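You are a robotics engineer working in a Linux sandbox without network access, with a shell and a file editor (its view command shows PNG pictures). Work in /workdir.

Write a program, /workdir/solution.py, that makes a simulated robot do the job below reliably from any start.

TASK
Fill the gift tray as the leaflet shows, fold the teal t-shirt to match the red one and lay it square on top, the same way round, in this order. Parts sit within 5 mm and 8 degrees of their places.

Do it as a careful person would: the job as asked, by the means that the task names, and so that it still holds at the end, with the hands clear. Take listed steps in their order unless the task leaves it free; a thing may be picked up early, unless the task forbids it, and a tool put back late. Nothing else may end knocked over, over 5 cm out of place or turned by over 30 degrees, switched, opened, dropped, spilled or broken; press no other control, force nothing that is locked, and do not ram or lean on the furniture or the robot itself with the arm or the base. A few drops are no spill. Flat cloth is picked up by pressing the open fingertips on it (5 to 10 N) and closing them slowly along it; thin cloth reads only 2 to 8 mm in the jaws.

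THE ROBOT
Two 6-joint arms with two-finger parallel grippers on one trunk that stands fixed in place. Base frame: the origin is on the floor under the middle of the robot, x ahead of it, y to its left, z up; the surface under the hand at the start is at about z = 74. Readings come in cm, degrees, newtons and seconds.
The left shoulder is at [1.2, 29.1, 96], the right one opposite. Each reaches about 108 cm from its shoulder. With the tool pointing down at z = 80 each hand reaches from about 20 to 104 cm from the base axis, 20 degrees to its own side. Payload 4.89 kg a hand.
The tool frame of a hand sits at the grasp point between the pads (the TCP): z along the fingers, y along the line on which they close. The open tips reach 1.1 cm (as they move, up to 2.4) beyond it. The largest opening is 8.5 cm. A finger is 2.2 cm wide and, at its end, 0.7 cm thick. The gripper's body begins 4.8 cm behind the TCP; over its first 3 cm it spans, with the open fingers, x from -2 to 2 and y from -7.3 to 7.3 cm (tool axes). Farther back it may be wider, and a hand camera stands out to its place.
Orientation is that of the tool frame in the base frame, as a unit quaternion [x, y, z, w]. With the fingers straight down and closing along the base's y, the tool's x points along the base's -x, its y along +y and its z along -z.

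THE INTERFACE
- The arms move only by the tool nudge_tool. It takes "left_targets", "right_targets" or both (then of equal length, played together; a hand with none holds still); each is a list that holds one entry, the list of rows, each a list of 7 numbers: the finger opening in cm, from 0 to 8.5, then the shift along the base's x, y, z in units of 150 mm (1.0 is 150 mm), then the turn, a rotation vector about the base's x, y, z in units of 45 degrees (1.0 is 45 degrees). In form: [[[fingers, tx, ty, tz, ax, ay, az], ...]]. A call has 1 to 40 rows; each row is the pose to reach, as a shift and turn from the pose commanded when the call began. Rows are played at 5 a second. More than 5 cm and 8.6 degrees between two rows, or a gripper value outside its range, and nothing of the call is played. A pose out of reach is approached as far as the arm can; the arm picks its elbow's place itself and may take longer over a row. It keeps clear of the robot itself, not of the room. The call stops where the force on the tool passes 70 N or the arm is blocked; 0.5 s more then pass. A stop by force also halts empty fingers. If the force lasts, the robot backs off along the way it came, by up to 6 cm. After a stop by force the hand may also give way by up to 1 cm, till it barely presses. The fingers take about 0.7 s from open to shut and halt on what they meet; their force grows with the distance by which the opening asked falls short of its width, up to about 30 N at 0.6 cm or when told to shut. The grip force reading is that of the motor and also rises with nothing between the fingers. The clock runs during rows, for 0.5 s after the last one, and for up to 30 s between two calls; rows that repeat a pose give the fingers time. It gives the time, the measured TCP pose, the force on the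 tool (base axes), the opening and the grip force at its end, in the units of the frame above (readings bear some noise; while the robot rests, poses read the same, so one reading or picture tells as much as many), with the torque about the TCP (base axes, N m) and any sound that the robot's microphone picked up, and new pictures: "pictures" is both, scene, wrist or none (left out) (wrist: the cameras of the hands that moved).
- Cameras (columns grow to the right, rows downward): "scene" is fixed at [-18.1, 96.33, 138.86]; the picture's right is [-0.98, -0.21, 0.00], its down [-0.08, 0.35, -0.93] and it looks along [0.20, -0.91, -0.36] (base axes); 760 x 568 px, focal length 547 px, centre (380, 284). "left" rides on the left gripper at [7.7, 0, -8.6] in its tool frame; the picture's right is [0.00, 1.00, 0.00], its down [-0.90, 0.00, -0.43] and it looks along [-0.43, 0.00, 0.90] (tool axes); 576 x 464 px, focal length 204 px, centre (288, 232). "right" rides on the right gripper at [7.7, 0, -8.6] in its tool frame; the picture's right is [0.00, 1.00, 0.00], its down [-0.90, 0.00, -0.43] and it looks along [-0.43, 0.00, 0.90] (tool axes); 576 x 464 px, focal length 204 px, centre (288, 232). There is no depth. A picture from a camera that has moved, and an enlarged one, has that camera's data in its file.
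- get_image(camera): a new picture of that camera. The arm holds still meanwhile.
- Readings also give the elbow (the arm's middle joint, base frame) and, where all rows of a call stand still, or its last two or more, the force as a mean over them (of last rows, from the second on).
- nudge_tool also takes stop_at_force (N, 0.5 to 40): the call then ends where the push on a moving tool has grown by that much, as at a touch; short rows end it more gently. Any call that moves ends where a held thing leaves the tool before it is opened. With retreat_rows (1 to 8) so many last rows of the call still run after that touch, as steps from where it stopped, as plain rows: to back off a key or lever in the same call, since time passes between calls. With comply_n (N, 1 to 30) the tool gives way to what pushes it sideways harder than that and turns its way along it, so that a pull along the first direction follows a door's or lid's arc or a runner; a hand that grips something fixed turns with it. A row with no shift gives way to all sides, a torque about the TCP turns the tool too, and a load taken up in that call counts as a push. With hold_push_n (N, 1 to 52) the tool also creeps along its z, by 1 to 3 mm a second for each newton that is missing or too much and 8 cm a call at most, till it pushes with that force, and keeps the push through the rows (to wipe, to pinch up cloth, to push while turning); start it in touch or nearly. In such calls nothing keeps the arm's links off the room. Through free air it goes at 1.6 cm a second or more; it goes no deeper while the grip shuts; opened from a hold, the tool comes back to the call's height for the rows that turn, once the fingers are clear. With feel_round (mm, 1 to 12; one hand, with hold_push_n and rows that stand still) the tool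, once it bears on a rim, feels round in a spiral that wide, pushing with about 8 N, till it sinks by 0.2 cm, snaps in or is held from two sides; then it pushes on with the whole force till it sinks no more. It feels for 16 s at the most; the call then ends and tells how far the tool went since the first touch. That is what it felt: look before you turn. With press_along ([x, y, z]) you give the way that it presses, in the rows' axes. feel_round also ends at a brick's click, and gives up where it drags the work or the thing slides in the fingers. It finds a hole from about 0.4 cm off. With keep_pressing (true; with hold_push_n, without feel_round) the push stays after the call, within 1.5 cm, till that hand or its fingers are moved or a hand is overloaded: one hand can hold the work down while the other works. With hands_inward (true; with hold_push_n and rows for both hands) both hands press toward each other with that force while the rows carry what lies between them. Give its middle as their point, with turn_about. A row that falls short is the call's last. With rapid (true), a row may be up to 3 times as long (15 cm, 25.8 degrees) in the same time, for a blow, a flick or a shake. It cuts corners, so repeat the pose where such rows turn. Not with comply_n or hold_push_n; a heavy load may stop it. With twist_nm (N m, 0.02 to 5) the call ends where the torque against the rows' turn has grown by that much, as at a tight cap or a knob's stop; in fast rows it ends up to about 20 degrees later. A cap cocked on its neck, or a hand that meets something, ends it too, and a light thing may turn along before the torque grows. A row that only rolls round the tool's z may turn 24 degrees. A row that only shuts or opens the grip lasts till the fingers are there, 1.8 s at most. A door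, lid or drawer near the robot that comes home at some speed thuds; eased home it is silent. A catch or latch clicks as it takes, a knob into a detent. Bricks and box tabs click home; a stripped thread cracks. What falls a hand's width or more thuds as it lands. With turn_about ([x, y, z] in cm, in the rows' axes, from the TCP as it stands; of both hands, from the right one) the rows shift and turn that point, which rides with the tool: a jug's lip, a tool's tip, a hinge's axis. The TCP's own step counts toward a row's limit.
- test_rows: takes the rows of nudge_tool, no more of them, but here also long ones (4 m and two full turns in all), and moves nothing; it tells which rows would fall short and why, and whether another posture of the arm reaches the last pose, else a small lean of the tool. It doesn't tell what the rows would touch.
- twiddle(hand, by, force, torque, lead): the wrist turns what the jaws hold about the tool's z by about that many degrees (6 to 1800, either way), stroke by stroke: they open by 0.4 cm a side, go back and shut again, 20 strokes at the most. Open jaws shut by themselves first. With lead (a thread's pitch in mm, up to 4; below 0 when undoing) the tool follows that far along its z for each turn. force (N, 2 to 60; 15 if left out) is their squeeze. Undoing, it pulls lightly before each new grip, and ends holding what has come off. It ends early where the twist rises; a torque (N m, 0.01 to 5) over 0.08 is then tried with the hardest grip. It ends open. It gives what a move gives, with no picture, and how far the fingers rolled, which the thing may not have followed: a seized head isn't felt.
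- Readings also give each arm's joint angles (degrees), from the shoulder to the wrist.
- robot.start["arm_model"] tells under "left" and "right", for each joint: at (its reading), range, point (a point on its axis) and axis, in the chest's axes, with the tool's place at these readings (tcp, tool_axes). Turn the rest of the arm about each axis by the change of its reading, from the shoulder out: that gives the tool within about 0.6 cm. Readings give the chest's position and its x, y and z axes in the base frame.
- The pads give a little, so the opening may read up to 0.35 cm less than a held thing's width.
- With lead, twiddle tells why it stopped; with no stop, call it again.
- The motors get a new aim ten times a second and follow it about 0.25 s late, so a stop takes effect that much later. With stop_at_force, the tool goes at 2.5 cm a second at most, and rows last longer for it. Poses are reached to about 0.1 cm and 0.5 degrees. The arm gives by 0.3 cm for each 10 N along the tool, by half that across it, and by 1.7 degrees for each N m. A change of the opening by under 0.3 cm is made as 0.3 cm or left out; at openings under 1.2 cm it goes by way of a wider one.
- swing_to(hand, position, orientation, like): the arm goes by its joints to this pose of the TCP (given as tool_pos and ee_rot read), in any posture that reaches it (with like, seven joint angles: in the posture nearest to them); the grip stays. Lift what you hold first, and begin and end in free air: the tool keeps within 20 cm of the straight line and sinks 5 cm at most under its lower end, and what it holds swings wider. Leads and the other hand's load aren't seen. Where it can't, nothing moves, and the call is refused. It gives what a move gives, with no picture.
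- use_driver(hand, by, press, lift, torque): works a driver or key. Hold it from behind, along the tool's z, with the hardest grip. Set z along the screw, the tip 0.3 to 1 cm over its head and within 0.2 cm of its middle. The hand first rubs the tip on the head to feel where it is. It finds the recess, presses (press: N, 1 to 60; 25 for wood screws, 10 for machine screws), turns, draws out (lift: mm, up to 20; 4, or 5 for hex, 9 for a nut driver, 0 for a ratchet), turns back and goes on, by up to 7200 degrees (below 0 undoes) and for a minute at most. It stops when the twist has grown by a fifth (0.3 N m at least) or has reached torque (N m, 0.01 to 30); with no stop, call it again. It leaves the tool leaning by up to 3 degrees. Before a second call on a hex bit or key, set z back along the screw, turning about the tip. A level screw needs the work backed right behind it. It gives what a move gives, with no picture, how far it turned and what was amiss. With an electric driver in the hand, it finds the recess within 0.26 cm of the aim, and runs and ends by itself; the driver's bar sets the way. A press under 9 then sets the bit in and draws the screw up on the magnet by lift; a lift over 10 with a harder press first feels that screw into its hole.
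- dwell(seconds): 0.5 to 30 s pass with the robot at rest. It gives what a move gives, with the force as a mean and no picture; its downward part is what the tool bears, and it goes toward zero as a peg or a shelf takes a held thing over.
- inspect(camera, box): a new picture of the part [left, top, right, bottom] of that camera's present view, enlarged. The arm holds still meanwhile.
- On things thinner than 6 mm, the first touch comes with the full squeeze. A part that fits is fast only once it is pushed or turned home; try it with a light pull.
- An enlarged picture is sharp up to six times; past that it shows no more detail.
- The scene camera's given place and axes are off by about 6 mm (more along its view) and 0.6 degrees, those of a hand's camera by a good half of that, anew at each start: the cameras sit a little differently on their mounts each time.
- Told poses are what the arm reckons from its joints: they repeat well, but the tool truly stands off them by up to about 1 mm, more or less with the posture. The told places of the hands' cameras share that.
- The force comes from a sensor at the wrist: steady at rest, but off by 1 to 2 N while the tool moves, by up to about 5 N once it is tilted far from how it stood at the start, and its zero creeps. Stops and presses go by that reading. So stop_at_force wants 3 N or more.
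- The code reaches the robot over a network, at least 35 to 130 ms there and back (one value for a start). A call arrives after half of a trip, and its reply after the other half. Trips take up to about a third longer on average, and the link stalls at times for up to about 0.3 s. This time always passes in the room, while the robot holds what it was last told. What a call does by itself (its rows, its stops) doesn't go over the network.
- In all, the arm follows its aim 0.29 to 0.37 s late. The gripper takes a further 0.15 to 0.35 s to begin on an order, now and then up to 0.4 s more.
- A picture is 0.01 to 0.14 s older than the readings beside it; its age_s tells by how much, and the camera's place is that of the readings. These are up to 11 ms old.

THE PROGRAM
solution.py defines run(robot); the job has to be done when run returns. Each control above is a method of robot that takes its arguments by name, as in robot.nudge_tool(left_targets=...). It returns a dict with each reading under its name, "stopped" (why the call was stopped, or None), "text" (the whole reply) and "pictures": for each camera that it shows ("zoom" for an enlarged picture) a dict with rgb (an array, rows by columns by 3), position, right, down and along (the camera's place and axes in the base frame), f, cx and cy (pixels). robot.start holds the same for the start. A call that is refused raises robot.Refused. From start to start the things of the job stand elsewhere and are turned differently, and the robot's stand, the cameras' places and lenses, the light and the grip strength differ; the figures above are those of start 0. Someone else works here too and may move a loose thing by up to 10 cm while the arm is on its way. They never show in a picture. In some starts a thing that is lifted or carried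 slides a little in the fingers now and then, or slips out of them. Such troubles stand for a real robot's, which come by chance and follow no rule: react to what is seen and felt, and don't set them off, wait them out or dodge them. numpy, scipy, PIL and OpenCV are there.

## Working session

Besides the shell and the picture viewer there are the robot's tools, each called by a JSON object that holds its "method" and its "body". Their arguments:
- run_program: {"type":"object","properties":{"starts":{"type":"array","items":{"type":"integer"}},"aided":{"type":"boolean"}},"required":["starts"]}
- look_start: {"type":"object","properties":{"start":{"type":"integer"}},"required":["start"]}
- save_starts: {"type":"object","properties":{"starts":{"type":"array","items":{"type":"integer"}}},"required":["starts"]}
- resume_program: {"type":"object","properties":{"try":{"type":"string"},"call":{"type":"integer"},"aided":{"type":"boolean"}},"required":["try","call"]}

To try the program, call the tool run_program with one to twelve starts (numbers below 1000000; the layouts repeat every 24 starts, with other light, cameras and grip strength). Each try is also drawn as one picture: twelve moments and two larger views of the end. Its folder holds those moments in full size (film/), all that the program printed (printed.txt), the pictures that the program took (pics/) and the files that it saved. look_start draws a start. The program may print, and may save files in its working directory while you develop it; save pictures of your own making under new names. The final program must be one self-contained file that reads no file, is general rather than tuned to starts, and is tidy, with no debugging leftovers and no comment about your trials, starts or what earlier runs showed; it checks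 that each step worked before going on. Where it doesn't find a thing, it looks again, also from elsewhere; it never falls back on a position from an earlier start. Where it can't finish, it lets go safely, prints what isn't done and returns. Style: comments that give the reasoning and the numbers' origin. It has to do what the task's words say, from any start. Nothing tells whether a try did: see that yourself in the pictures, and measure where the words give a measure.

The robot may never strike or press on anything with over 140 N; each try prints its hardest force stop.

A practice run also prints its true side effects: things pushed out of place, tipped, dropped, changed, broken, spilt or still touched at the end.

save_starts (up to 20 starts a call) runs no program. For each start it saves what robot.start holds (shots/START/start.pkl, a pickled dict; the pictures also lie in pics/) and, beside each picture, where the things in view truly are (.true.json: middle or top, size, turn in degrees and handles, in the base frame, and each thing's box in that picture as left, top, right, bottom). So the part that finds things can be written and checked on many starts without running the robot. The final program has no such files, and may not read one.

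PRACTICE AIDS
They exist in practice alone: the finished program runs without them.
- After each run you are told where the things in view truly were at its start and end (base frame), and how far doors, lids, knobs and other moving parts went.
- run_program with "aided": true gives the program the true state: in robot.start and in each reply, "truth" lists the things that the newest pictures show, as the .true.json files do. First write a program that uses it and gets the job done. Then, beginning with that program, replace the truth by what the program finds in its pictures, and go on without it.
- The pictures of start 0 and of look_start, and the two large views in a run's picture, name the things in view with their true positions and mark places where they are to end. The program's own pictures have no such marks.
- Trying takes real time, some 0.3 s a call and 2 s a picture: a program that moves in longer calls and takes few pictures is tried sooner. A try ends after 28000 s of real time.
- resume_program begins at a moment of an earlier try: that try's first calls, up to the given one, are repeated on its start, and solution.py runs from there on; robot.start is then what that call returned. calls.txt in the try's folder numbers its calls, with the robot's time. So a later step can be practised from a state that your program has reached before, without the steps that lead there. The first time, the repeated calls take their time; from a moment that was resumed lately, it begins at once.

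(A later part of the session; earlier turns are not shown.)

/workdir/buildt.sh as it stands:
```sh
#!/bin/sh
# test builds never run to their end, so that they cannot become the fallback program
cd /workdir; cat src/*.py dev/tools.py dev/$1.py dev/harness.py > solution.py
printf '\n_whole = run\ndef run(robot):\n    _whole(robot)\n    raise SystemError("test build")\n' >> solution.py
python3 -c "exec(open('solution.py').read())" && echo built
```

```bash
cd /workdir; cat src/c_fill.py; cat dev/p12.py; cat dev/harness.py; cat dev/tools.py
```

```text
PARK = {hand: pose((66, 36 * side, 106), 0, OPEN) for hand, side in SIDE.items()}
GRIP_HEIGHT = 1.1      # fingertips above a part's foot: in a pocket they then clear the tray's rim
CARRY_FOOT = RIM_TOP + 2.3                     # clears the tallest part in its pocket by 1 cm
TURNING_LEANS = (30, -60)      # a quarter turn apart; the camera comes down with the first, the wrist with the second


def over(hand, xy, z, yaw=0, opening=OPEN):
    """The upright pose that puts the camera above xy, or as near to it as the arm reaches."""
    tcp = xy[:2] + CAMERA_ARM * unit(yaw)
    tcp -= max(radius(hand, tcp) - (UPRIGHT_REACH - 2), 0) * unit(outward(hand, tcp))
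    return drawn_in(hand, pose((*tcp, z), yaw, opening))


class Filler:
    """Finds the tray and puts the parts into it."""

    def __init__(self, rig):
        self.rig, self.tray, self.table_edge = rig, None, None
        self.spots, self.cloth = {}, np.zeros((0, 2))

    def travel(self, hand, goal):
        """Go to a pose by way of a height that is above the tray and the heap of cloth."""
        start = self.rig.aim[hand]
        level = max(min(start[2], goal[2]), TABLE + 12)
        self.rig.move({hand: [changed(start, max(level - start[2], 0)), changed(goal, max(level - goal[2], 0)), goal]},
                      hold=1)

    def insert_view(self, tray, z, yaw=0):
        middle = placed(INSERT_MIDDLE, tray)
        self.travel('right', over('right', middle, z, yaw, self.rig.aim['right'][6]))
        return self.rig.zoom('right', self.rig.look('right'), ring(middle, 15, INSERT_TOP))

    def find_tray(self):
        """Find the tray by the shirt in it, then exactly by its insert."""
        for place in ((80, -48, 108), (82, -62, 112), (80, -28, 116)):
            self.travel('right', pose(place, 0, self.rig.aim['right'][6]))
            if any(self.refit_tray(guess) for guess in guess_tray(self.rig.look('right'))):
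                return
        raise GiveUp('the tray was not found')

    def refit_tray(self, guess):
        view, rough = self.insert_view(guess, 98), not self.rig.calibrated('right')
        tray, _, share = fit_insert([view], seek_insert(view, guess), self.rig.mount['right'], calibrate=rough)
        if share > 0.35:                       # the wrong way round, a tenth of the edges fit
            self.tray = tray
        return share > 0.35

    def calibrate(self):
        """Views from three sides tell the camera's mounting error, which is more than a pocket's play."""
        for _ in range(3):
            self.find_tray()
            views = [self.insert_view(self.tray, z, yaw) for z, yaw in ((100, 0), (92, 90), (88, 0), (92, -90))]
            tray, mount, share = fit_insert(views, self.tray, np.zeros(6), calibrate=True)
            if share > 0.55:
                self.tray, self.rig.mount['right'] = tray, mount
                return
        raise GiveUp('the views of the tray do not agree')

    def tray_stayed(self, view):
        """Whether a view at hand still shows the tray where it was; if not, find it anew."""
        tray, _, share = fit_insert([view], self.tray, self.rig.mount['right'])
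        if share > 0.22 and norm(placed(INSERT_MIDDLE, tray) - placed(INSERT_MIDDLE, self.tray)) < 0.35:
            return True
        self.follow_tray()
        return False

    def follow_tray(self):
        if not self.refit_tray(self.tray):
            self.find_tray()

    def slide_tray(self, goal):
        """Draw the tray over the table by its left wall, until it stands at the frame goal."""
        def at(frame, z, opening):
            return tip_pose((*placed((0, TRAY_HALF[1]), frame), z), frame[2], opening)

        rig, low = self.rig, RIM_TOP - 1.8
        for _ in range(5):
            self.follow_tray()
            if norm(self.tray[:2] - goal[:2]) < 1 and abs(self.tray[2] - goal[2]) < 3:
                return
            self.travel('right', at(self.tray, RIM_TOP + 1.5, 1.8))
            if rig.move({'right': at(self.tray, low, 1.8)}, step=0.5, stop_at_force=5):
                rig.move({'right': at(self.tray, low, 0)}, hold=1)
                # It is turned where its corners clear both the leaflet and the folded shirt.
                turning = [np.array([self.table_edge + 14, -36, frame[2]]) for frame in (self.tray, goal)]
                way = turning * int(abs(self.tray[2] - goal[2]) > 20) + [goal]
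                rig.move({'right': [at(frame, low, 0) for ends in zip([self.tray] + way, way)
                                    for frame in np.linspace(*ends, 4)[1:]]}, step=2.5, hold=1)
                self.tray = np.array([*placed((0, -TRAY_HALF[1]), rig.aim['right'][[0, 1, 3]]), rig.aim['right'][3]])
                rig.move({'right': changed(rig.aim['right'], opening=1.8)}, hold=1)
            rig.move({'right': changed(rig.aim['right'], 6)})
        raise GiveUp('the tray could not be moved')

    def survey(self, wanted):
        """Look over the table, from one place after another, until the wanted part shows."""
        for place in ((82, -22, 108), (80, -50, 104), (78, 2, 112), (88, -32, 100), (70, -30, 96)):
            self.travel('right', pose(place, 0, OPEN))
            view = self.rig.look('right')
            if self.table_edge is None:
                self.table_edge = find_table_edge(view)
            close = self.rig.zoom('right', view, ring(place - np.array([3, 0, 0]), 26, TABLE))
            for seen in (close, view):
                self.spots.update(spot_parts(seen, self.tray, self.table_edge))
            self.cloth = view.ground(np.argwhere(view.mask('teal'))[::9, ::-1], TABLE + 2)
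            if wanted in self.spots:
                return self.spots[wanted]
        raise GiveUp(f'the {wanted.name} was not found')

    def close_view(self, hand, part, xy):
        """A view from straight above a place, and the height of the floor there."""
        floor = floor_under(xy, self.tray)
        self.travel(hand, over(hand, xy, floor + 13))
        return self.rig.zoom(hand, self.rig.look(hand), ring(xy, 4.5, floor + part.height)), floor

    def measure(self, hand, part, xy):
        """A part's frame, or None if it does not lie there face up."""
        view, floor = self.close_view(hand, part, xy)
        frame = fit_part(view, part, xy[:2], floor)
        if frame is not None and floor_under(frame, self.tray) != floor:
            frame = fit_part(view, part, frame[:2], floor_under(frame, self.tray))
        return frame

    def obstacles(self, part, floor):
        """Points of what stands in the way of a hand that works on a part at this height."""
        things = [ring(xy, 3, 0)[:, :2] for other, xy in self.spots.items() if other is not part] + [self.cloth]
        if floor == TABLE:
            # The tray's wall is higher than a part, where the fingers' linkage is 1 cm wider.
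            things.append(placed([(x, TRAY_HALF[1] + 1) for x in np.arange(-20, 20.0)], self.tray))
        return np.vstack(things)

    def room(self, part, frame, yaw):
        """The gap between the open fingers round a part and whatever else stands near, up to 2 cm."""
        things = self.obstacles(part, floor_under(frame, self.tray))
        closing = unit(yaw + 90)
        half = np.ptp(turned(part.outline, frame[2]) @ closing) / 2
        fingers = [frame[:2] + s * (half + 1.2) * closing + t * unit(yaw) for s in (1, -1) for t in (0.8, -0.8)]
        return min(2.0, *(norm(things - finger).min(initial=9) for finger in fingers))

    def choose_grip(self, hand, part, frame, goal):
        """The hand's yaw for picking and the turn it then makes: most room first, least twist second."""
        if part.outline is PURSE:              # flat sides only
            yaws = wrap(frame[2] + np.arange(0, 360, 90))
        elif part.outline is COIL:             # no pad on the strap's end
            yaws = wrap(frame[2] + np.r_[-50:51:10, 130:231:10])
        else:
            yaws = np.arange(-90, 91, 10)

        def merit(yaw, turn):
            there = np.array([*goal[:2], frame[2] + turn])
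            twist = max(abs(yaw - outward(hand, frame)), abs(yaw + turn - outward(hand, goal)))
            # The wrist turns by 175 degrees either way from about 12 degrees off the outward direction.
            return min(self.room(part, frame, yaw), self.room(part, there, yaw + turn)) - twist / 300 - 9 * (twist > 158)

        turn = wrap(goal[2] - frame[2])
        options = [(yaw, -yaw if part.turn is None else t) for yaw in yaws for t in (turn, turn - 360 * np.sign(turn))]
        return max(options, key=lambda option: merit(*option))

    def carry(self, hand, part, frame, goal_of, floor_there):
        """Pick a part up and set it down at goal_of(); returns None if it was not brought there,
        else whether it went all the way down."""
        rig, floor = self.rig, floor_under(frame, self.tray)
        yaw, turn = self.choose_grip(hand, part, frame, goal_of())
        closing = unit(yaw + 90)
        across = turned(part.outline, frame[2]) @ closing
        width, offset = np.ptp(across), closing * (across.max() + across.min()) / 2
        rise = GRIP_HEIGHT + tip_length(width)
        grip = pose((*(frame[:2] + offset), floor + rise), yaw, width + 1.6)

        # Someone may have moved the part while the arm came, so look once more from just above.
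        self.travel(hand, changed(grip, 3.0))
        if not still_there(rig.look(hand), part, frame, floor, 0.15 if rig.calibrated(hand) else 0.6):
            return None
        if not rig.move({hand: grip}, step=0.5, hold=1, stop_at_force=6):
            return None
        squeeze = width - 0.8                  # 0.6 cm short of the width gives the full grip
        rig.move({hand: changed(grip, opening=squeeze)}, hold=1)

        def held():
            return abs(rig.opening(hand) - width) < 0.6

        def at_goal(foot):
            return pose((*(goal_of()[:2] + turned(offset, turn)), foot + rise), yaw + turn, squeeze)

        foot, there = max(CARRY_FOOT, floor + 3), False
        try:
            if held():
                rig.move({hand: [changed(grip, foot - floor, squeeze), at_goal(foot)]}, step=3.5, hold=1)
            if held() and floor_there != TABLE and not self.tray_stayed(rig.look(hand)) and held():
                self.travel(hand, at_goal(foot))
            there = held()
        finally:
            if not there and rig.opening(hand) > width - 0.6:      # held askew, or the tray is lost: put it back
                if norm(rig.aim[hand][:3] - grip[:3]) > 1:
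                    self.travel(hand, changed(grip, 1.5, squeeze))
                    rig.move({hand: changed(grip, 0, squeeze)}, step=0.5, stop_at_force=4)
                rig.move({hand: changed(rig.aim[hand], opening=OPEN)}, hold=2)
        if not there:
            return None
        rig.move({hand: at_goal(floor_there + 1.6)}, step=1.5, hold=1)
        down = rig.move({hand: at_goal(floor_there + 0.05)}, step=0.25, hold=1, stop_at_force=4)
        rig.move({hand: changed(rig.aim[hand], opening=width + 1.0)}, hold=2)
        return down

    def hand_over(self, part, xy):
        """Have the left hand bring a part that lies beyond the right hand's reach."""
        taken = np.vstack([self.cloth] + [spot for other, spot in self.spots.items() if other is not part])
        free = max(grid((self.table_edge + 11, 0), (4, 10), 2).reshape(-1, 2), key=lambda p: norm(taken - p).min())
        self.travel('right', PARK['right'])
        frame = self.measure('left', part, xy)
        if frame is not None:
            self.carry('left', part, frame, lambda: np.array([*free, frame[2]]), TABLE)
        self.travel('left', PARK['left'])

    def turning_place(self, part):
        """A frame on the table where the leaning hand, which takes 12 cm either way along its x, has most room."""
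        things = self.obstacles(part, TABLE)

        def merit(place):
            poses = (tip_pose((*place[:2], TABLE + 2), place[2], OPEN, lean * unit(place[2])) for lean in TURNING_LEANS)
            gaps = norm(things[:, None] - placed([(x, 0) for x in range(-12, 13, 3)], place)).min(0)
            return min(spare_reach('right', p) for p in poses) > 1.5, min(gaps.min(), 9) + gaps[4]

        return max((np.array([*xy, yaw]) for xy in grid((self.table_edge + 9, -14), (4, 20), 2).reshape(-1, 2)
                    for yaw in (-90, 90)), key=merit)

    def tilt(self, part, start, end):
        """Grip a part by its ends with the hand at one pose and let it go at another.  Returns whether that worked."""
        rig, squeeze = self.rig, part.length - 0.8
        if not rig.move({'right': start}, step=0.5, hold=1, stop_at_force=6):
            return False
        rig.move({'right': changed(start, opening=squeeze)}, hold=1)
        # Turning on the spot takes 2.5 cm for the part's corners.
        up = 2.5 if norm(start[:2] - end[:2]) < 6 else CARRY_FOOT - TABLE
        held = (abs(rig.opening('right') - part.length) < 0.6
                and rig.move({'right': [changed(p, up, squeeze) for p in (start, end)]}, step=3.5, hold=1))
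        if held:
            rig.move({'right': changed(end, 0, squeeze)}, step=0.4, hold=1, stop_at_force=5)
        rig.move({'right': changed(rig.aim['right'], opening=end[6])}, hold=2)
        return held

    def turn_up(self, part, xy):
        """A part that slipped may have fallen on its back or its edge.  The hand cannot lean far
        enough for half a turn, so it stands the part on its edge and then tips it over."""
        def at(frame, height, lean, past):
            """The open fingertips this far past the part's middle, which is at this height."""
            p = tip_pose((*frame[:2], height), frame[2], part.length, lean * unit(frame[2]))
            return pose(p[:3] + rotation(p).apply([0, 0, past]), p[3], part.length + 1.8, p[4:6])

        view, floor = self.close_view('right', part, xy)
        lying, standing = fit_part(view, part, xy, floor, face_up=False), fit_standing(view, part, xy, floor)
        place, (first, last) = self.turning_place(part), TURNING_LEANS
        print('TURN', part.name, xy, lying, standing, place)  # DEV
        if lying is not None:
            if self.carry('right', part, lying, lambda: place, TABLE) is None:
                return
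            # With the tips 0.25 cm past the middle, their lower corners just clear the table.
            start = at(place, TABLE + part.height / 2, first, 0.25)
            self.travel('right', changed(start, 3))
            if not self.tilt(part, start, at(place, TABLE + part.width / 2 + 0.15, last, 0.25)):
                return
            start = at(place, TABLE + part.width / 2, 0, 0.8)
            self.rig.move({'right': start})    # the open jaws keep a round part from rolling off
        elif standing is not None:
            standing[2] = wrap(standing[2] - place[2] / 2, 180) + place[2] / 2
            start = at(standing, floor + part.width / 2, 0, 0.8)
            self.travel('right', changed(start, 5))
        else:
            return
        # Let go with its lower edge 0.3 cm over the table, it is far past its balance and falls flat.
        self.tilt(part, start, at(place, TABLE + abs(unit(last)) @ (part.width, part.height) / 2 + 0.3, last, 0.8))

    def seated(self, part, frame, down=True, slack=1.0):
        """The task allows 5 mm and 8 degrees.  A part that was not felt to go down may ride on the
        pocket's rim, so it passes only well within the pocket's play."""
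        if frame is None:
            return False
        play = 0.38 if down else (part.pocket_size - np.ptp(turned(part.outline, part.turn or 0), axis=0)) / 2 - 0.04
        return ((abs(local(frame[:2], self.tray) - part.pocket) < play * slack).all()
                and (part.turn is None or abs(wrap(frame[2] - part.home(self.tray)[2])) < 5 * slack))

    def fit(self, part):
        """Bring one part into its pocket, and look that it sits there."""
        frame = None
        for _ in range(10):
            if frame is None:
                xy = self.spots[part] if part in self.spots else self.survey(part)
                del self.spots[part]
                if radius('right', xy) > UPRIGHT_REACH + 1:
                    self.hand_over(part, xy)
                    continue
                frame = self.measure('right', part, xy)
            if frame is None:
                self.turn_up(part, xy)
                continue
            down = self.carry('right', part, frame, lambda: part.home(self.tray), POCKET_FLOOR)
            self.follow_tray()
            frame = None if down is None else self.measure('right', part, part.home(self.tray))
            if self.seated(part, frame, down):
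                self.spots[part] = frame[:2]
                return
        raise GiveUp(f'the {part.name} is not in its pocket')

    def fill(self):
        self.rig.move({'left': PARK['left']})
        self.calibrate()
        self.survey(PARTS[0])
        for part in PARTS:
            self.fit(part)
        self.check(PARTS[:-1])                 # a later part may have pushed an earlier one

    def check(self, parts):
        """Look that these parts still sit in their pockets, and put back any that does not.
        One that has only slid within its pocket is still inside the task's limits."""
        self.spots = {part: part.home(self.tray)[:2] for part in PARTS}
        for part in parts:
            if not self.seated(part, self.measure('right', part, part.home(self.tray)), slack=1.25):
                del self.spots[part]
                self.fit(part)
OPT = dict(limit=1500)
_fit = Filler.fit
def parts_truth():
    return [(t['name'][:6], t['centre'], t['yaw'], t['tilt']) for t in DEV['truth'] or [] if any(w in t['name'] for w in ('bracelet', 'strap', 'purse'))]
def fit(self, part):
    """Test scaffold: first put the part on its back or its edge."""
    global fit_part
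    k = PARTS.index(part); mode = (k + DEV['mode']) % 2 if part.outline is not BANGLE else (1 if (k // 2 + DEV['mode']) % 2 else None)
    if mode is not None and part not in DEV['done']:
        DEV['done'].append(part)
        xy = self.spots[part] if part in self.spots else self.survey(part); del self.spots[part]
        if radius('right', xy) < UPRIGHT_REACH:
            real, tilt, calls = fit_part, Filler.tilt, []
            fit_part = lambda v, p, g, f, face_up=True: real(v, p, g, f)
            def once(s, *a):
                calls.append(1)
                return False if mode == 1 and len(calls) > 1 else tilt(s, *a)
            Filler.tilt = once
            try: self.turn_up(part, xy)
            finally: fit_part, Filler.tilt = real, tilt
            self.survey(part); print('SPOILT', part.name, 'edge' if mode else 'back', parts_truth())
    _fit(self, part); print('FITTED', part.name)
Filler.fit = fit
def run(robot):
    DEV['mode'] = int(robot.start['right_tool_pos'][1] * 100) % 2; DEV['done'] = []
    rig = Rig(robot); f = Filler(rig)
    try: f.fill()
    except GiveUp as e: print('GIVEUP', e); builtins.print('GIVEUP', e)
    f.travel('right', pose((82, -48, 108), 0, OPEN)); rig.look('right'); print('END', parts_truth())


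# ---------------- development harness (not part of the final program)
import builtins, pickle, time, traceback, sys
np.set_printoptions(precision=2, suppress=True, linewidth=200)
T0 = time.time(); DEV = dict(n=0, truth=None, rig=None, keep=True)
def print(*a):
    with open('log.txt', 'a') as f: builtins.print(*a, file=f)
class Spy:
    def __init__(s, r): s.r = r; s.start = r.start; s.Refused = r.Refused; s.k = 0
    def __getattr__(s, name):
        def call(**kw):
            o = getattr(s.r, name)(**kw); s.k += 1
            who = '<'.join(f.name for f in traceback.extract_stack()[::-1][1:7] if f.name not in ('play', 'move', 'look', 'zoom', 'travel', '<lambda>', '<listcomp>', 'carry', '<genexpr>'))[:40]
            if o.get('truth'): DEV['truth'] = o['truth']
            if name == 'test_rows': print(f'#{s.k} test', o['text'][:110])
            elif o.get('pictures') and name != 'nudge_tool':
                cam = kw['camera']; p = o['pictures'][cam if name == 'get_image' else 'zoom']; DEV['n'] += 1
                fn = f"{DEV['n']:03d}_{DEV.get('tag') or who.split('<')[0]}_{cam[0]}{'z' if name == 'inspect' else ''}"
                pickle.dump(dict(p, truth=o.get('truth'), mount=DEV['rig'].mount.get(cam), reading={k: v for k, v in DEV['rig'].now.items() if k not in ('pictures', 'text', 'truth')}), open(fn + '.pkl', 'wb'))
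                print(f'#{s.k} pic', fn)
            else:
                hs = [h for h in SIDE if h + '_targets' in kw] or SIDE
                print(f"#{s.k} t{o['t']:.1f} r{time.time() - T0:.0f} {who}", *[f"| {h[0]} {np.round(o[h + '_tool_pos'], 1).tolist()} F{o[h + '_ft_force']} o{o[h + '_opening']} g{o[h + '_grip_force']}" for h in hs], (o['stopped'] or '')[:90], *[f'{k}: {str(v)[:100]}' for k, v in o.items() if 'reach' in k or 'sound' in k or 'short' in k])
            return o
        return call
_init = Rig.__init__
def _keep(self, robot): DEV['rig'] = self; _init(self, robot)
Rig.__init__ = _keep
def _traced(name):
    f = globals()[name]
    def g(*a, **k):
        r = f(*a, **k); print('    ', name, *[x.name for x in a if hasattr(x, 'name')], '->', {q.name: v for q, v in r.items()} if name == 'spot_parts' else r); return r
    globals()[name] = g
for _n in ('fit_part', 'fit_insert', 'spot_parts', 'find_table_edge'): _traced(_n)
_run = run
def run(robot):
    try: _run(Spy(robot))
    except Exception: print(traceback.format_exc()); builtins.print('EXC', traceback.format_exc()[-200:])
    print('real', time.time() - T0)


def peek(folder, view):
    folder.rig.zoom('right', view, ring(placed(PILE_MIDDLE, folder.filler.tray), 16, PILE_TOP))
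_scan = Folder.scan
def scan(self, *a):
    c = _scan(self, *a); print('SCAN area', c.area, [(t['own_corners'], t['neck'], t['lies_open'], t['top_z']) for t in DEV['truth'] or [] if t['name'] == 'teal t-shirt'])
    return c
Folder.scan = scan
def _limited(name):
    f = getattr(Folder, name)
    def g(self, *a):
        if time.time() - T0 > OPT.get('limit', 4000) and name != 'side_grips': raise GiveUp('dev time limit')
        if name in VARY: VARY[name](self)
        return f(self, *a)
    setattr(Folder, name, g)
VARY = {}
for _n in ('lay_by_side', 'shake_out', 'side_grips'): _limited(_n)
_fill = Filler.fill
def fill(f): _fill(f); print('FILLED', f.tray.tolist(), f.table_edge, f.rig.mount['right'].tolist())
Filler.fill = fill
_main = run
```

```bash
cd /workdir; ./buildt.sh p12
```

```text
built
```

{"method": "run_program", "body": {"starts": [0,1,2,3,4,5,6,7], "aided": true}}

```text
start 0: the program crashed; ended at 595 s after 346 calls; force stops 0; side effects: none; picture: runs/030_start0/film.png
truly, at the start (base frame, cm): gift bracelet middle [82.8, -37.7, 74.9], turned 4.0 degrees; coiled leather strap middle [73.6, -28.7, 75.1], turned -12.0 degrees; gift bracelet middle [65.6, -22.0, 74.9], turned 4.0 degrees; coin purse middle [66.9, -12.6, 74.9], turned 79.0 degrees; coin purse middle [66.8, 1.8, 74.9], turned -89.0 degrees; teal t-shirt middle [90.9, -16.9, 77.0], its own corners (two of the hem, then the upper outer ends) [[87.3, -17.2, 74.1], [85.7, -11.6, 74.2], [85.6, -15.7, 76.3], [94.0, -15.4, 74.1]], the middle of its top edge [91.3, -9.7, 74.3], 21% lying open; card gift tray middle [83.5, -58.0, 76.2], turned -90.0 degrees
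truly, at the end (base frame, cm): gift bracelet middle [72.3, -49.3, 78.5], turned -16.0 degrees; coiled leather strap middle [72.4, -58.0, 78.7], turned -89.0 degrees; gift bracelet middle [72.5, -66.6, 78.5], turned 5.0 degrees; coin purse middle [67.0, -53.3, 78.5], turned -90.0 degrees; coin purse middle [67.0, -62.6, 78.5], turned -90.0 degrees; teal t-shirt middle [90.9, -16.9, 77.0], its own corners (two of the hem, then the upper outer ends) [[87.3, -17.2, 74.1], [85.7, -11.6, 74.2], [85.6, -15.7, 76.3], [94.0, -15.4, 74.1]], the middle of its top edge [91.3, -9.7, 74.3], 21% lying open; card gift tray middle [83.5, -58.0, 76.2], turned -90.0 degrees; folded red t-shirt middle [89.0, -57.9, 75.4], turned -90.0 degrees; leaflet middle [114.9, -57.0, 87.3], turned -90.0 degrees
Traceback (most recent call last):
  File "solution.py", line 1755, in run
    raise SystemError("test build")
SystemError: test build

start 1: the program crashed; ended at 537 s after 337 calls; force stops 0; side effects: none; picture: runs/030_start1/film.png
truly, at the start (base frame, cm): gift bracelet middle [90.6, -32.5, 74.9], turned 25.0 degrees; coiled leather strap middle [81.7, -31.5, 75.1], turned 172.0 degrees; gift bracelet middle [72.8, -23.9, 74.9], turned -114.0 degrees; coin purse middle [73.2, -34.5, 74.9], turned -83.0 degrees; coin purse middle [78.4, -7.9, 74.9], turned 19.0 degrees; teal t-shirt middle [99.2, -12.5, 77.0], its own corners (two of the hem, then the upper outer ends) [[95.6, -11.9, 74.1], [95.6, -6.1, 74.2], [94.3, -10.0, 76.3], [102.6, -12.0, 74.1]], the middle of its top edge [101.5, -5.7, 74.3], 21% lying open
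truly, at the end (base frame, cm): gift bracelet middle [77.4, -44.3, 78.5], turned -100.0 degrees; coiled leather strap middle [77.3, -53.0, 78.7], turned -89.0 degrees; gift bracelet middle [77.3, -61.6, 78.5], turned -114.0 degrees; coin purse middle [72.0, -48.3, 78.5], turned -90.0 degrees; coin purse middle [71.8, -57.5, 78.5], turned -90.0 degrees; teal t-shirt middle [99.2, -12.5, 77.0], its own corners (two of the hem, then the upper outer ends) [[95.6, -11.9, 74.1], [95.6, -6.1, 74.2], [94.3, -10.0, 76.3], [102.6, -12.0, 74.1]], the middle of its top edge [101.5, -5.7, 74.3], 21% lying open; card gift tray middle [88.5, -53.0, 76.2], turned -90.0 degrees; folded red t-shirt middle [94.0, -52.9, 75.4], turned -90.0 degrees
Traceback (most recent call last):
  File "solution.py", line 1755, in run
    raise SystemError("test build")
SystemError: test build

start 2: the program crashed; ended at 599 s after 354 calls; force stops 0; side effects: none; picture: runs/030_start2/film.png
truly, at the start (base frame, cm): gift bracelet middle [74.1, -38.7, 74.9], turned -117.0 degrees; coiled leather strap middle [83.9, -35.2, 75.1], turned -152.0 degrees; gift bracelet middle [75.9, -18.5, 74.9], turned -95.0 degrees; coin purse middle [69.1, -9.2, 74.9], turned 160.0 degrees; coin purse middle [78.3, -10.3, 74.9], turned 98.0 degrees; teal t-shirt middle [96.0, -22.2, 77.0], its own corners (two of the hem, then the upper outer ends) [[92.4, -21.9, 74.1], [92.0, -16.0, 74.2], [91.0, -20.1, 76.3], [99.4, -21.4, 74.1]], the middle of its top edge [97.9, -15.3, 74.3], 21% lying open; card gift tray middle [88.5, -58.0, 76.2], turned -90.0 degrees; folded red t-shirt middle [94.0, -57.9, 75.4], turned -90.0 degrees
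truly, at the end (base frame, cm): gift bracelet middle [77.2, -49.2, 78.5], turned -117.0 degrees; coiled leather strap middle [77.3, -57.9, 78.7], turned -90.0 degrees; gift bracelet middle [77.4, -66.6, 78.5], turned 93.0 degrees; coin purse middle [71.9, -53.4, 78.5], turned -90.0 degrees; coin purse middle [71.9, -62.6, 78.5], turned -90.0 degrees; teal t-shirt middle [96.0, -22.2, 77.0], its own corners (two of the hem, then the upper outer ends) [[92.4, -21.9, 74.1], [92.0, -16.0, 74.2], [91.0, -20.1, 76.3], [99.4, -21.4, 74.1]], the middle of its top edge [97.9, -15.3, 74.3], 21% lying open; card gift tray middle [88.5, -58.0, 76.2], turned -90.0 degrees; folded red t-shirt middle [94.0, -57.9, 75.4], turned -90.0 degrees
Traceback (most recent call last):
  File "solution.py", line 1755, in run
    raise SystemError("test build")
SystemError: test build

start 3: the program crashed; ended at 482 s after 289 calls; force stops 0; side effects: none; picture: runs/030_start3/film.png
truly, at the start (base frame, cm): gift bracelet middle [94.2, -33.2, 74.9], turned 57.0 degrees; coiled leather strap middle [78.3, -33.8, 75.1], turned -122.0 degrees; gift bracelet middle [79.1, -20.8, 74.9], turned -15.0 degrees; coin purse middle [83.7, -7.5, 74.9], turned 80.0 degrees; coin purse middle [68.2, -20.7, 74.9], turned 111.0 degrees; teal t-shirt middle [97.4, -18.6, 77.0], its own corners (two of the hem, then the upper outer ends) [[94.3, -16.7, 74.1], [96.5, -11.3, 74.2], [93.8, -14.5, 76.3], [100.7, -19.4, 74.1]], the middle of its top edge [102.1, -13.2, 74.3], 21% lying open; card gift tray middle [88.5, -53.0, 76.2], turned -90.0 degrees
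truly, at the end (base frame, cm): gift bracelet middle [77.3, -44.3, 78.5], turned -132.0 degrees; coiled leather strap middle [77.3, -52.9, 78.7], turned -90.0 degrees; gift bracelet middle [77.4, -61.5, 78.5], turned -25.0 degrees; coin purse middle [72.0, -48.3, 78.5], turned -90.0 degrees; coin purse middle [71.9, -57.4, 78.5], turned -90.0 degrees; teal t-shirt middle [97.4, -18.6, 77.0], its own corners (two of the hem, then the upper outer ends) [[94.3, -16.7, 74.1], [96.5, -11.3, 74.2], [93.8, -14.5, 76.3], [100.7, -19.4, 74.1]], the middle of its top edge [102.1, -13.2, 74.3], 21% lying open; card gift tray middle [88.5, -53.0, 76.2], turned -90.0 degrees; folded red t-shirt middle [94.0, -52.9, 75.4], turned -90.0 degrees
Traceback (most recent call last):
  File "solution.py", line 1755, in run
    raise SystemError("test build")
SystemError: test build

start 4: the program crashed; ended at 422 s after 281 calls; force stops 0; side effects: none; picture: runs/030_start4/film.png
truly, at the start (base frame, cm): gift bracelet middle [68.5, -37.9, 74.9], turned -41.0 degrees; coiled leather strap middle [85.2, -37.1, 75.1], turned 3.0 degrees; gift bracelet middle [70.7, -18.3, 74.9], turned 51.0 degrees; coin purse middle [72.8, -28.2, 74.9], turned -158.0 degrees; coin purse middle [73.7, -2.8, 74.9], turned -17.0 degrees; teal t-shirt middle [92.9, -22.1, 77.0], its own corners (two of the hem, then the upper outer ends) [[89.3, -21.5, 74.1], [89.3, -15.7, 74.2], [88.0, -19.7, 76.3], [96.3, -21.6, 74.1]], the middle of its top edge [95.2, -15.3, 74.3], 21% lying open; card gift tray middle [83.5, -58.0, 76.2], turned -90.0 degrees
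truly, at the end (base frame, cm): gift bracelet middle [72.4, -49.4, 78.5], turned -43.0 degrees; coiled leather strap middle [72.4, -58.0, 78.7], turned -90.0 degrees; gift bracelet middle [72.3, -66.6, 78.5], turned -45.0 degrees; coin purse middle [72.8, -28.2, 74.9], turned -158.0 degrees; coin purse middle [65.0, 5.8, 74.9], turned 0.0 degrees; teal t-shirt middle [92.9, -22.1, 77.0], its own corners (two of the hem, then the upper outer ends) [[89.3, -21.5, 74.1], [89.3, -15.7, 74.2], [88.0, -19.7, 76.3], [96.3, -21.6, 74.1]], the middle of its top edge [95.2, -15.3, 74.3], 21% lying open; card gift tray middle [83.5, -58.0, 76.2], turned -90.0 degrees; folded red t-shirt middle [89.0, -57.9, 75.4], turned -90.0 degrees; leaflet middle [114.2, -50.6, 87.3], turned -91.0 degrees
GIVEUP the red purse is not in its pocket
Traceback (most recent call last):
  File "solution.py", line 1755, in run
    raise SystemError("test build")
SystemError: test build

start 5: the program crashed; ended at 453 s after 268 calls; force stops 0; side effects: none; picture: runs/030_start5/film.png
truly, at the start (base frame, cm): gift bracelet middle [77.7, -19.6, 74.9], turned -133.0 degrees; coiled leather strap middle [74.3, -30.7, 75.1], turned -94.0 degrees; gift bracelet middle [69.3, -11.1, 74.9], turned -177.0 degrees; coin purse middle [82.0, -8.3, 74.9], turned 85.0 degrees; coin purse middle [83.7, 6.0, 74.9], turned -141.0 degrees; teal t-shirt middle [100.8, -17.3, 77.0], its own corners (two of the hem, then the upper outer ends) [[97.3, -16.3, 74.1], [98.0, -10.4, 74.2], [96.3, -14.2, 76.3], [104.2, -17.1, 74.1]], the middle of its top edge [103.9, -10.8, 74.3], 21% lying open; card gift tray middle [88.5, -53.0, 76.2], turned -90.0 degrees
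truly, at the end (base frame, cm): gift bracelet middle [77.3, -44.3, 78.5], turned -153.0 degrees; coiled leather strap middle [77.4, -52.9, 78.7], turned -90.0 degrees; gift bracelet middle [77.5, -61.6, 78.5], turned 135.0 degrees; coin purse middle [82.0, -8.3, 74.9], turned 85.0 degrees; coin purse middle [83.7, 6.0, 74.9], turned -141.0 degrees; teal t-shirt middle [100.8, -17.3, 77.0], its own corners (two of the hem, then the upper outer ends) [[97.3, -16.3, 74.1], [98.0, -10.4, 74.2], [96.3, -14.2, 76.3], [104.2, -17.1, 74.1]], the middle of its top edge [103.9, -10.8, 74.3], 21% lying open; card gift tray middle [88.5, -53.0, 76.2], turned -90.0 degrees; folded red t-shirt middle [94.0, -52.9, 75.4], turned -90.0 degrees
GIVEUP the red purse is not in its pocket
Traceback (most recent call last):
  File "solution.py", line 1755, in run
    raise SystemError("test build")
SystemError: test build

start 6: the program crashed; ended at 414 s after 281 calls; force stops 0; side effects: none; picture: runs/030_start6/film.png
truly, at the start (base frame, cm): gift bracelet middle [72.8, -30.0, 74.9], turned -19.0 degrees; coiled leather strap middle [83.8, -32.7, 75.1], turned 80.0 degrees; gift bracelet middle [76.8, -8.3, 74.9], turned 91.0 degrees; coin purse middle [71.2, -21.3, 74.9], turned 78.0 degrees; coin purse middle [78.9, 6.4, 74.9], turned 154.0 degrees; teal t-shirt middle [94.6, -11.1, 77.0], its own corners (two of the hem, then the upper outer ends) [[91.6, -8.9, 74.1], [94.3, -3.7, 74.2], [91.4, -6.6, 76.3], [97.8, -12.1, 74.1]], the middle of its top edge [99.7, -6.1, 74.3], 21% lying open; card gift tray middle [88.5, -53.0, 76.2], turned -90.0 degrees
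truly, at the end (base frame, cm): gift bracelet middle [77.4, -44.4, 78.5], turned -20.0 degrees; coiled leather strap middle [77.6, -53.2, 78.7], turned -90.0 degrees; gift bracelet middle [77.5, -61.6, 78.5], turned -103.0 degrees; coin purse middle [71.2, -21.3, 74.9], turned 78.0 degrees; coin purse middle [69.7, 6.0, 74.9], turned 0.0 degrees; teal t-shirt middle [94.6, -11.1, 77.0], its own corners (two of the hem, then the upper outer ends) [[91.6, -8.9, 74.1], [94.3, -3.7, 74.2], [91.4, -6.6, 76.3], [97.8, -12.1, 74.1]], the middle of its top edge [99.7, -6.1, 74.3], 21% lying open; card gift tray middle [88.5, -53.0, 76.2], turned -90.0 degrees; folded red t-shirt middle [94.0, -52.9, 75.4], turned -90.0 degrees
GIVEUP the red purse is not in its pocket
Traceback (most recent call last):
  File "solution.py", line 1755, in run
    raise SystemError("test build")
SystemError: test build

start 7: the program crashed; ended at 591 s after 336 calls; force stops 0; side effects: none; picture: runs/030_start7/film.png
truly, at the start (base frame, cm): gift bracelet middle [92.1, -37.5, 74.9], turned 128.0 degrees; coiled leather strap middle [80.5, -38.9, 75.1], turned -102.0 degrees; gift bracelet middle [77.7, -1.4, 74.9], turned 54.0 degrees; coin purse middle [69.5, -20.4, 74.9], turned -95.0 degrees; coin purse middle [78.0, -28.0, 74.9], turned -67.0 degrees; teal t-shirt middle [97.8, -23.4, 77.0], its own corners (two of the hem, then the upper outer ends) [[94.3, -22.5, 74.1], [94.7, -16.6, 74.2], [93.2, -20.5, 76.3], [101.2, -23.1, 74.1]], the middle of its top edge [100.7, -16.8, 74.3], 21% lying open; card gift tray middle [88.5, -58.0, 76.2], turned -90.0 degrees
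truly, at the end (base frame, cm): gift bracelet middle [77.3, -49.3, 78.5], turned 129.0 degrees; coiled leather strap middle [77.3, -58.0, 78.7], turned -90.0 degrees; gift bracelet middle [77.3, -66.7, 78.5], turned -66.0 degrees; coin purse middle [71.9, -53.4, 78.5], turned -90.0 degrees; coin purse middle [72.0, -62.6, 78.5], turned -90.0 degrees; teal t-shirt middle [97.8, -23.4, 77.0], its own corners (two of the hem, then the upper outer ends) [[94.3, -22.5, 74.1], [94.7, -16.6, 74.2], [93.2, -20.5, 76.3], [101.2, -23.1, 74.1]], the middle of its top edge [100.7, -16.8, 74.3], 21% lying open; card gift tray middle [88.5, -58.0, 76.2], turned -90.0 degrees; folded red t-shirt middle [93.9, -57.9, 75.4], turned -90.0 degrees
Traceback (most recent call last):
  File "solution.py", line 1755, in run
    raise SystemError("test build")
SystemError: test build
```

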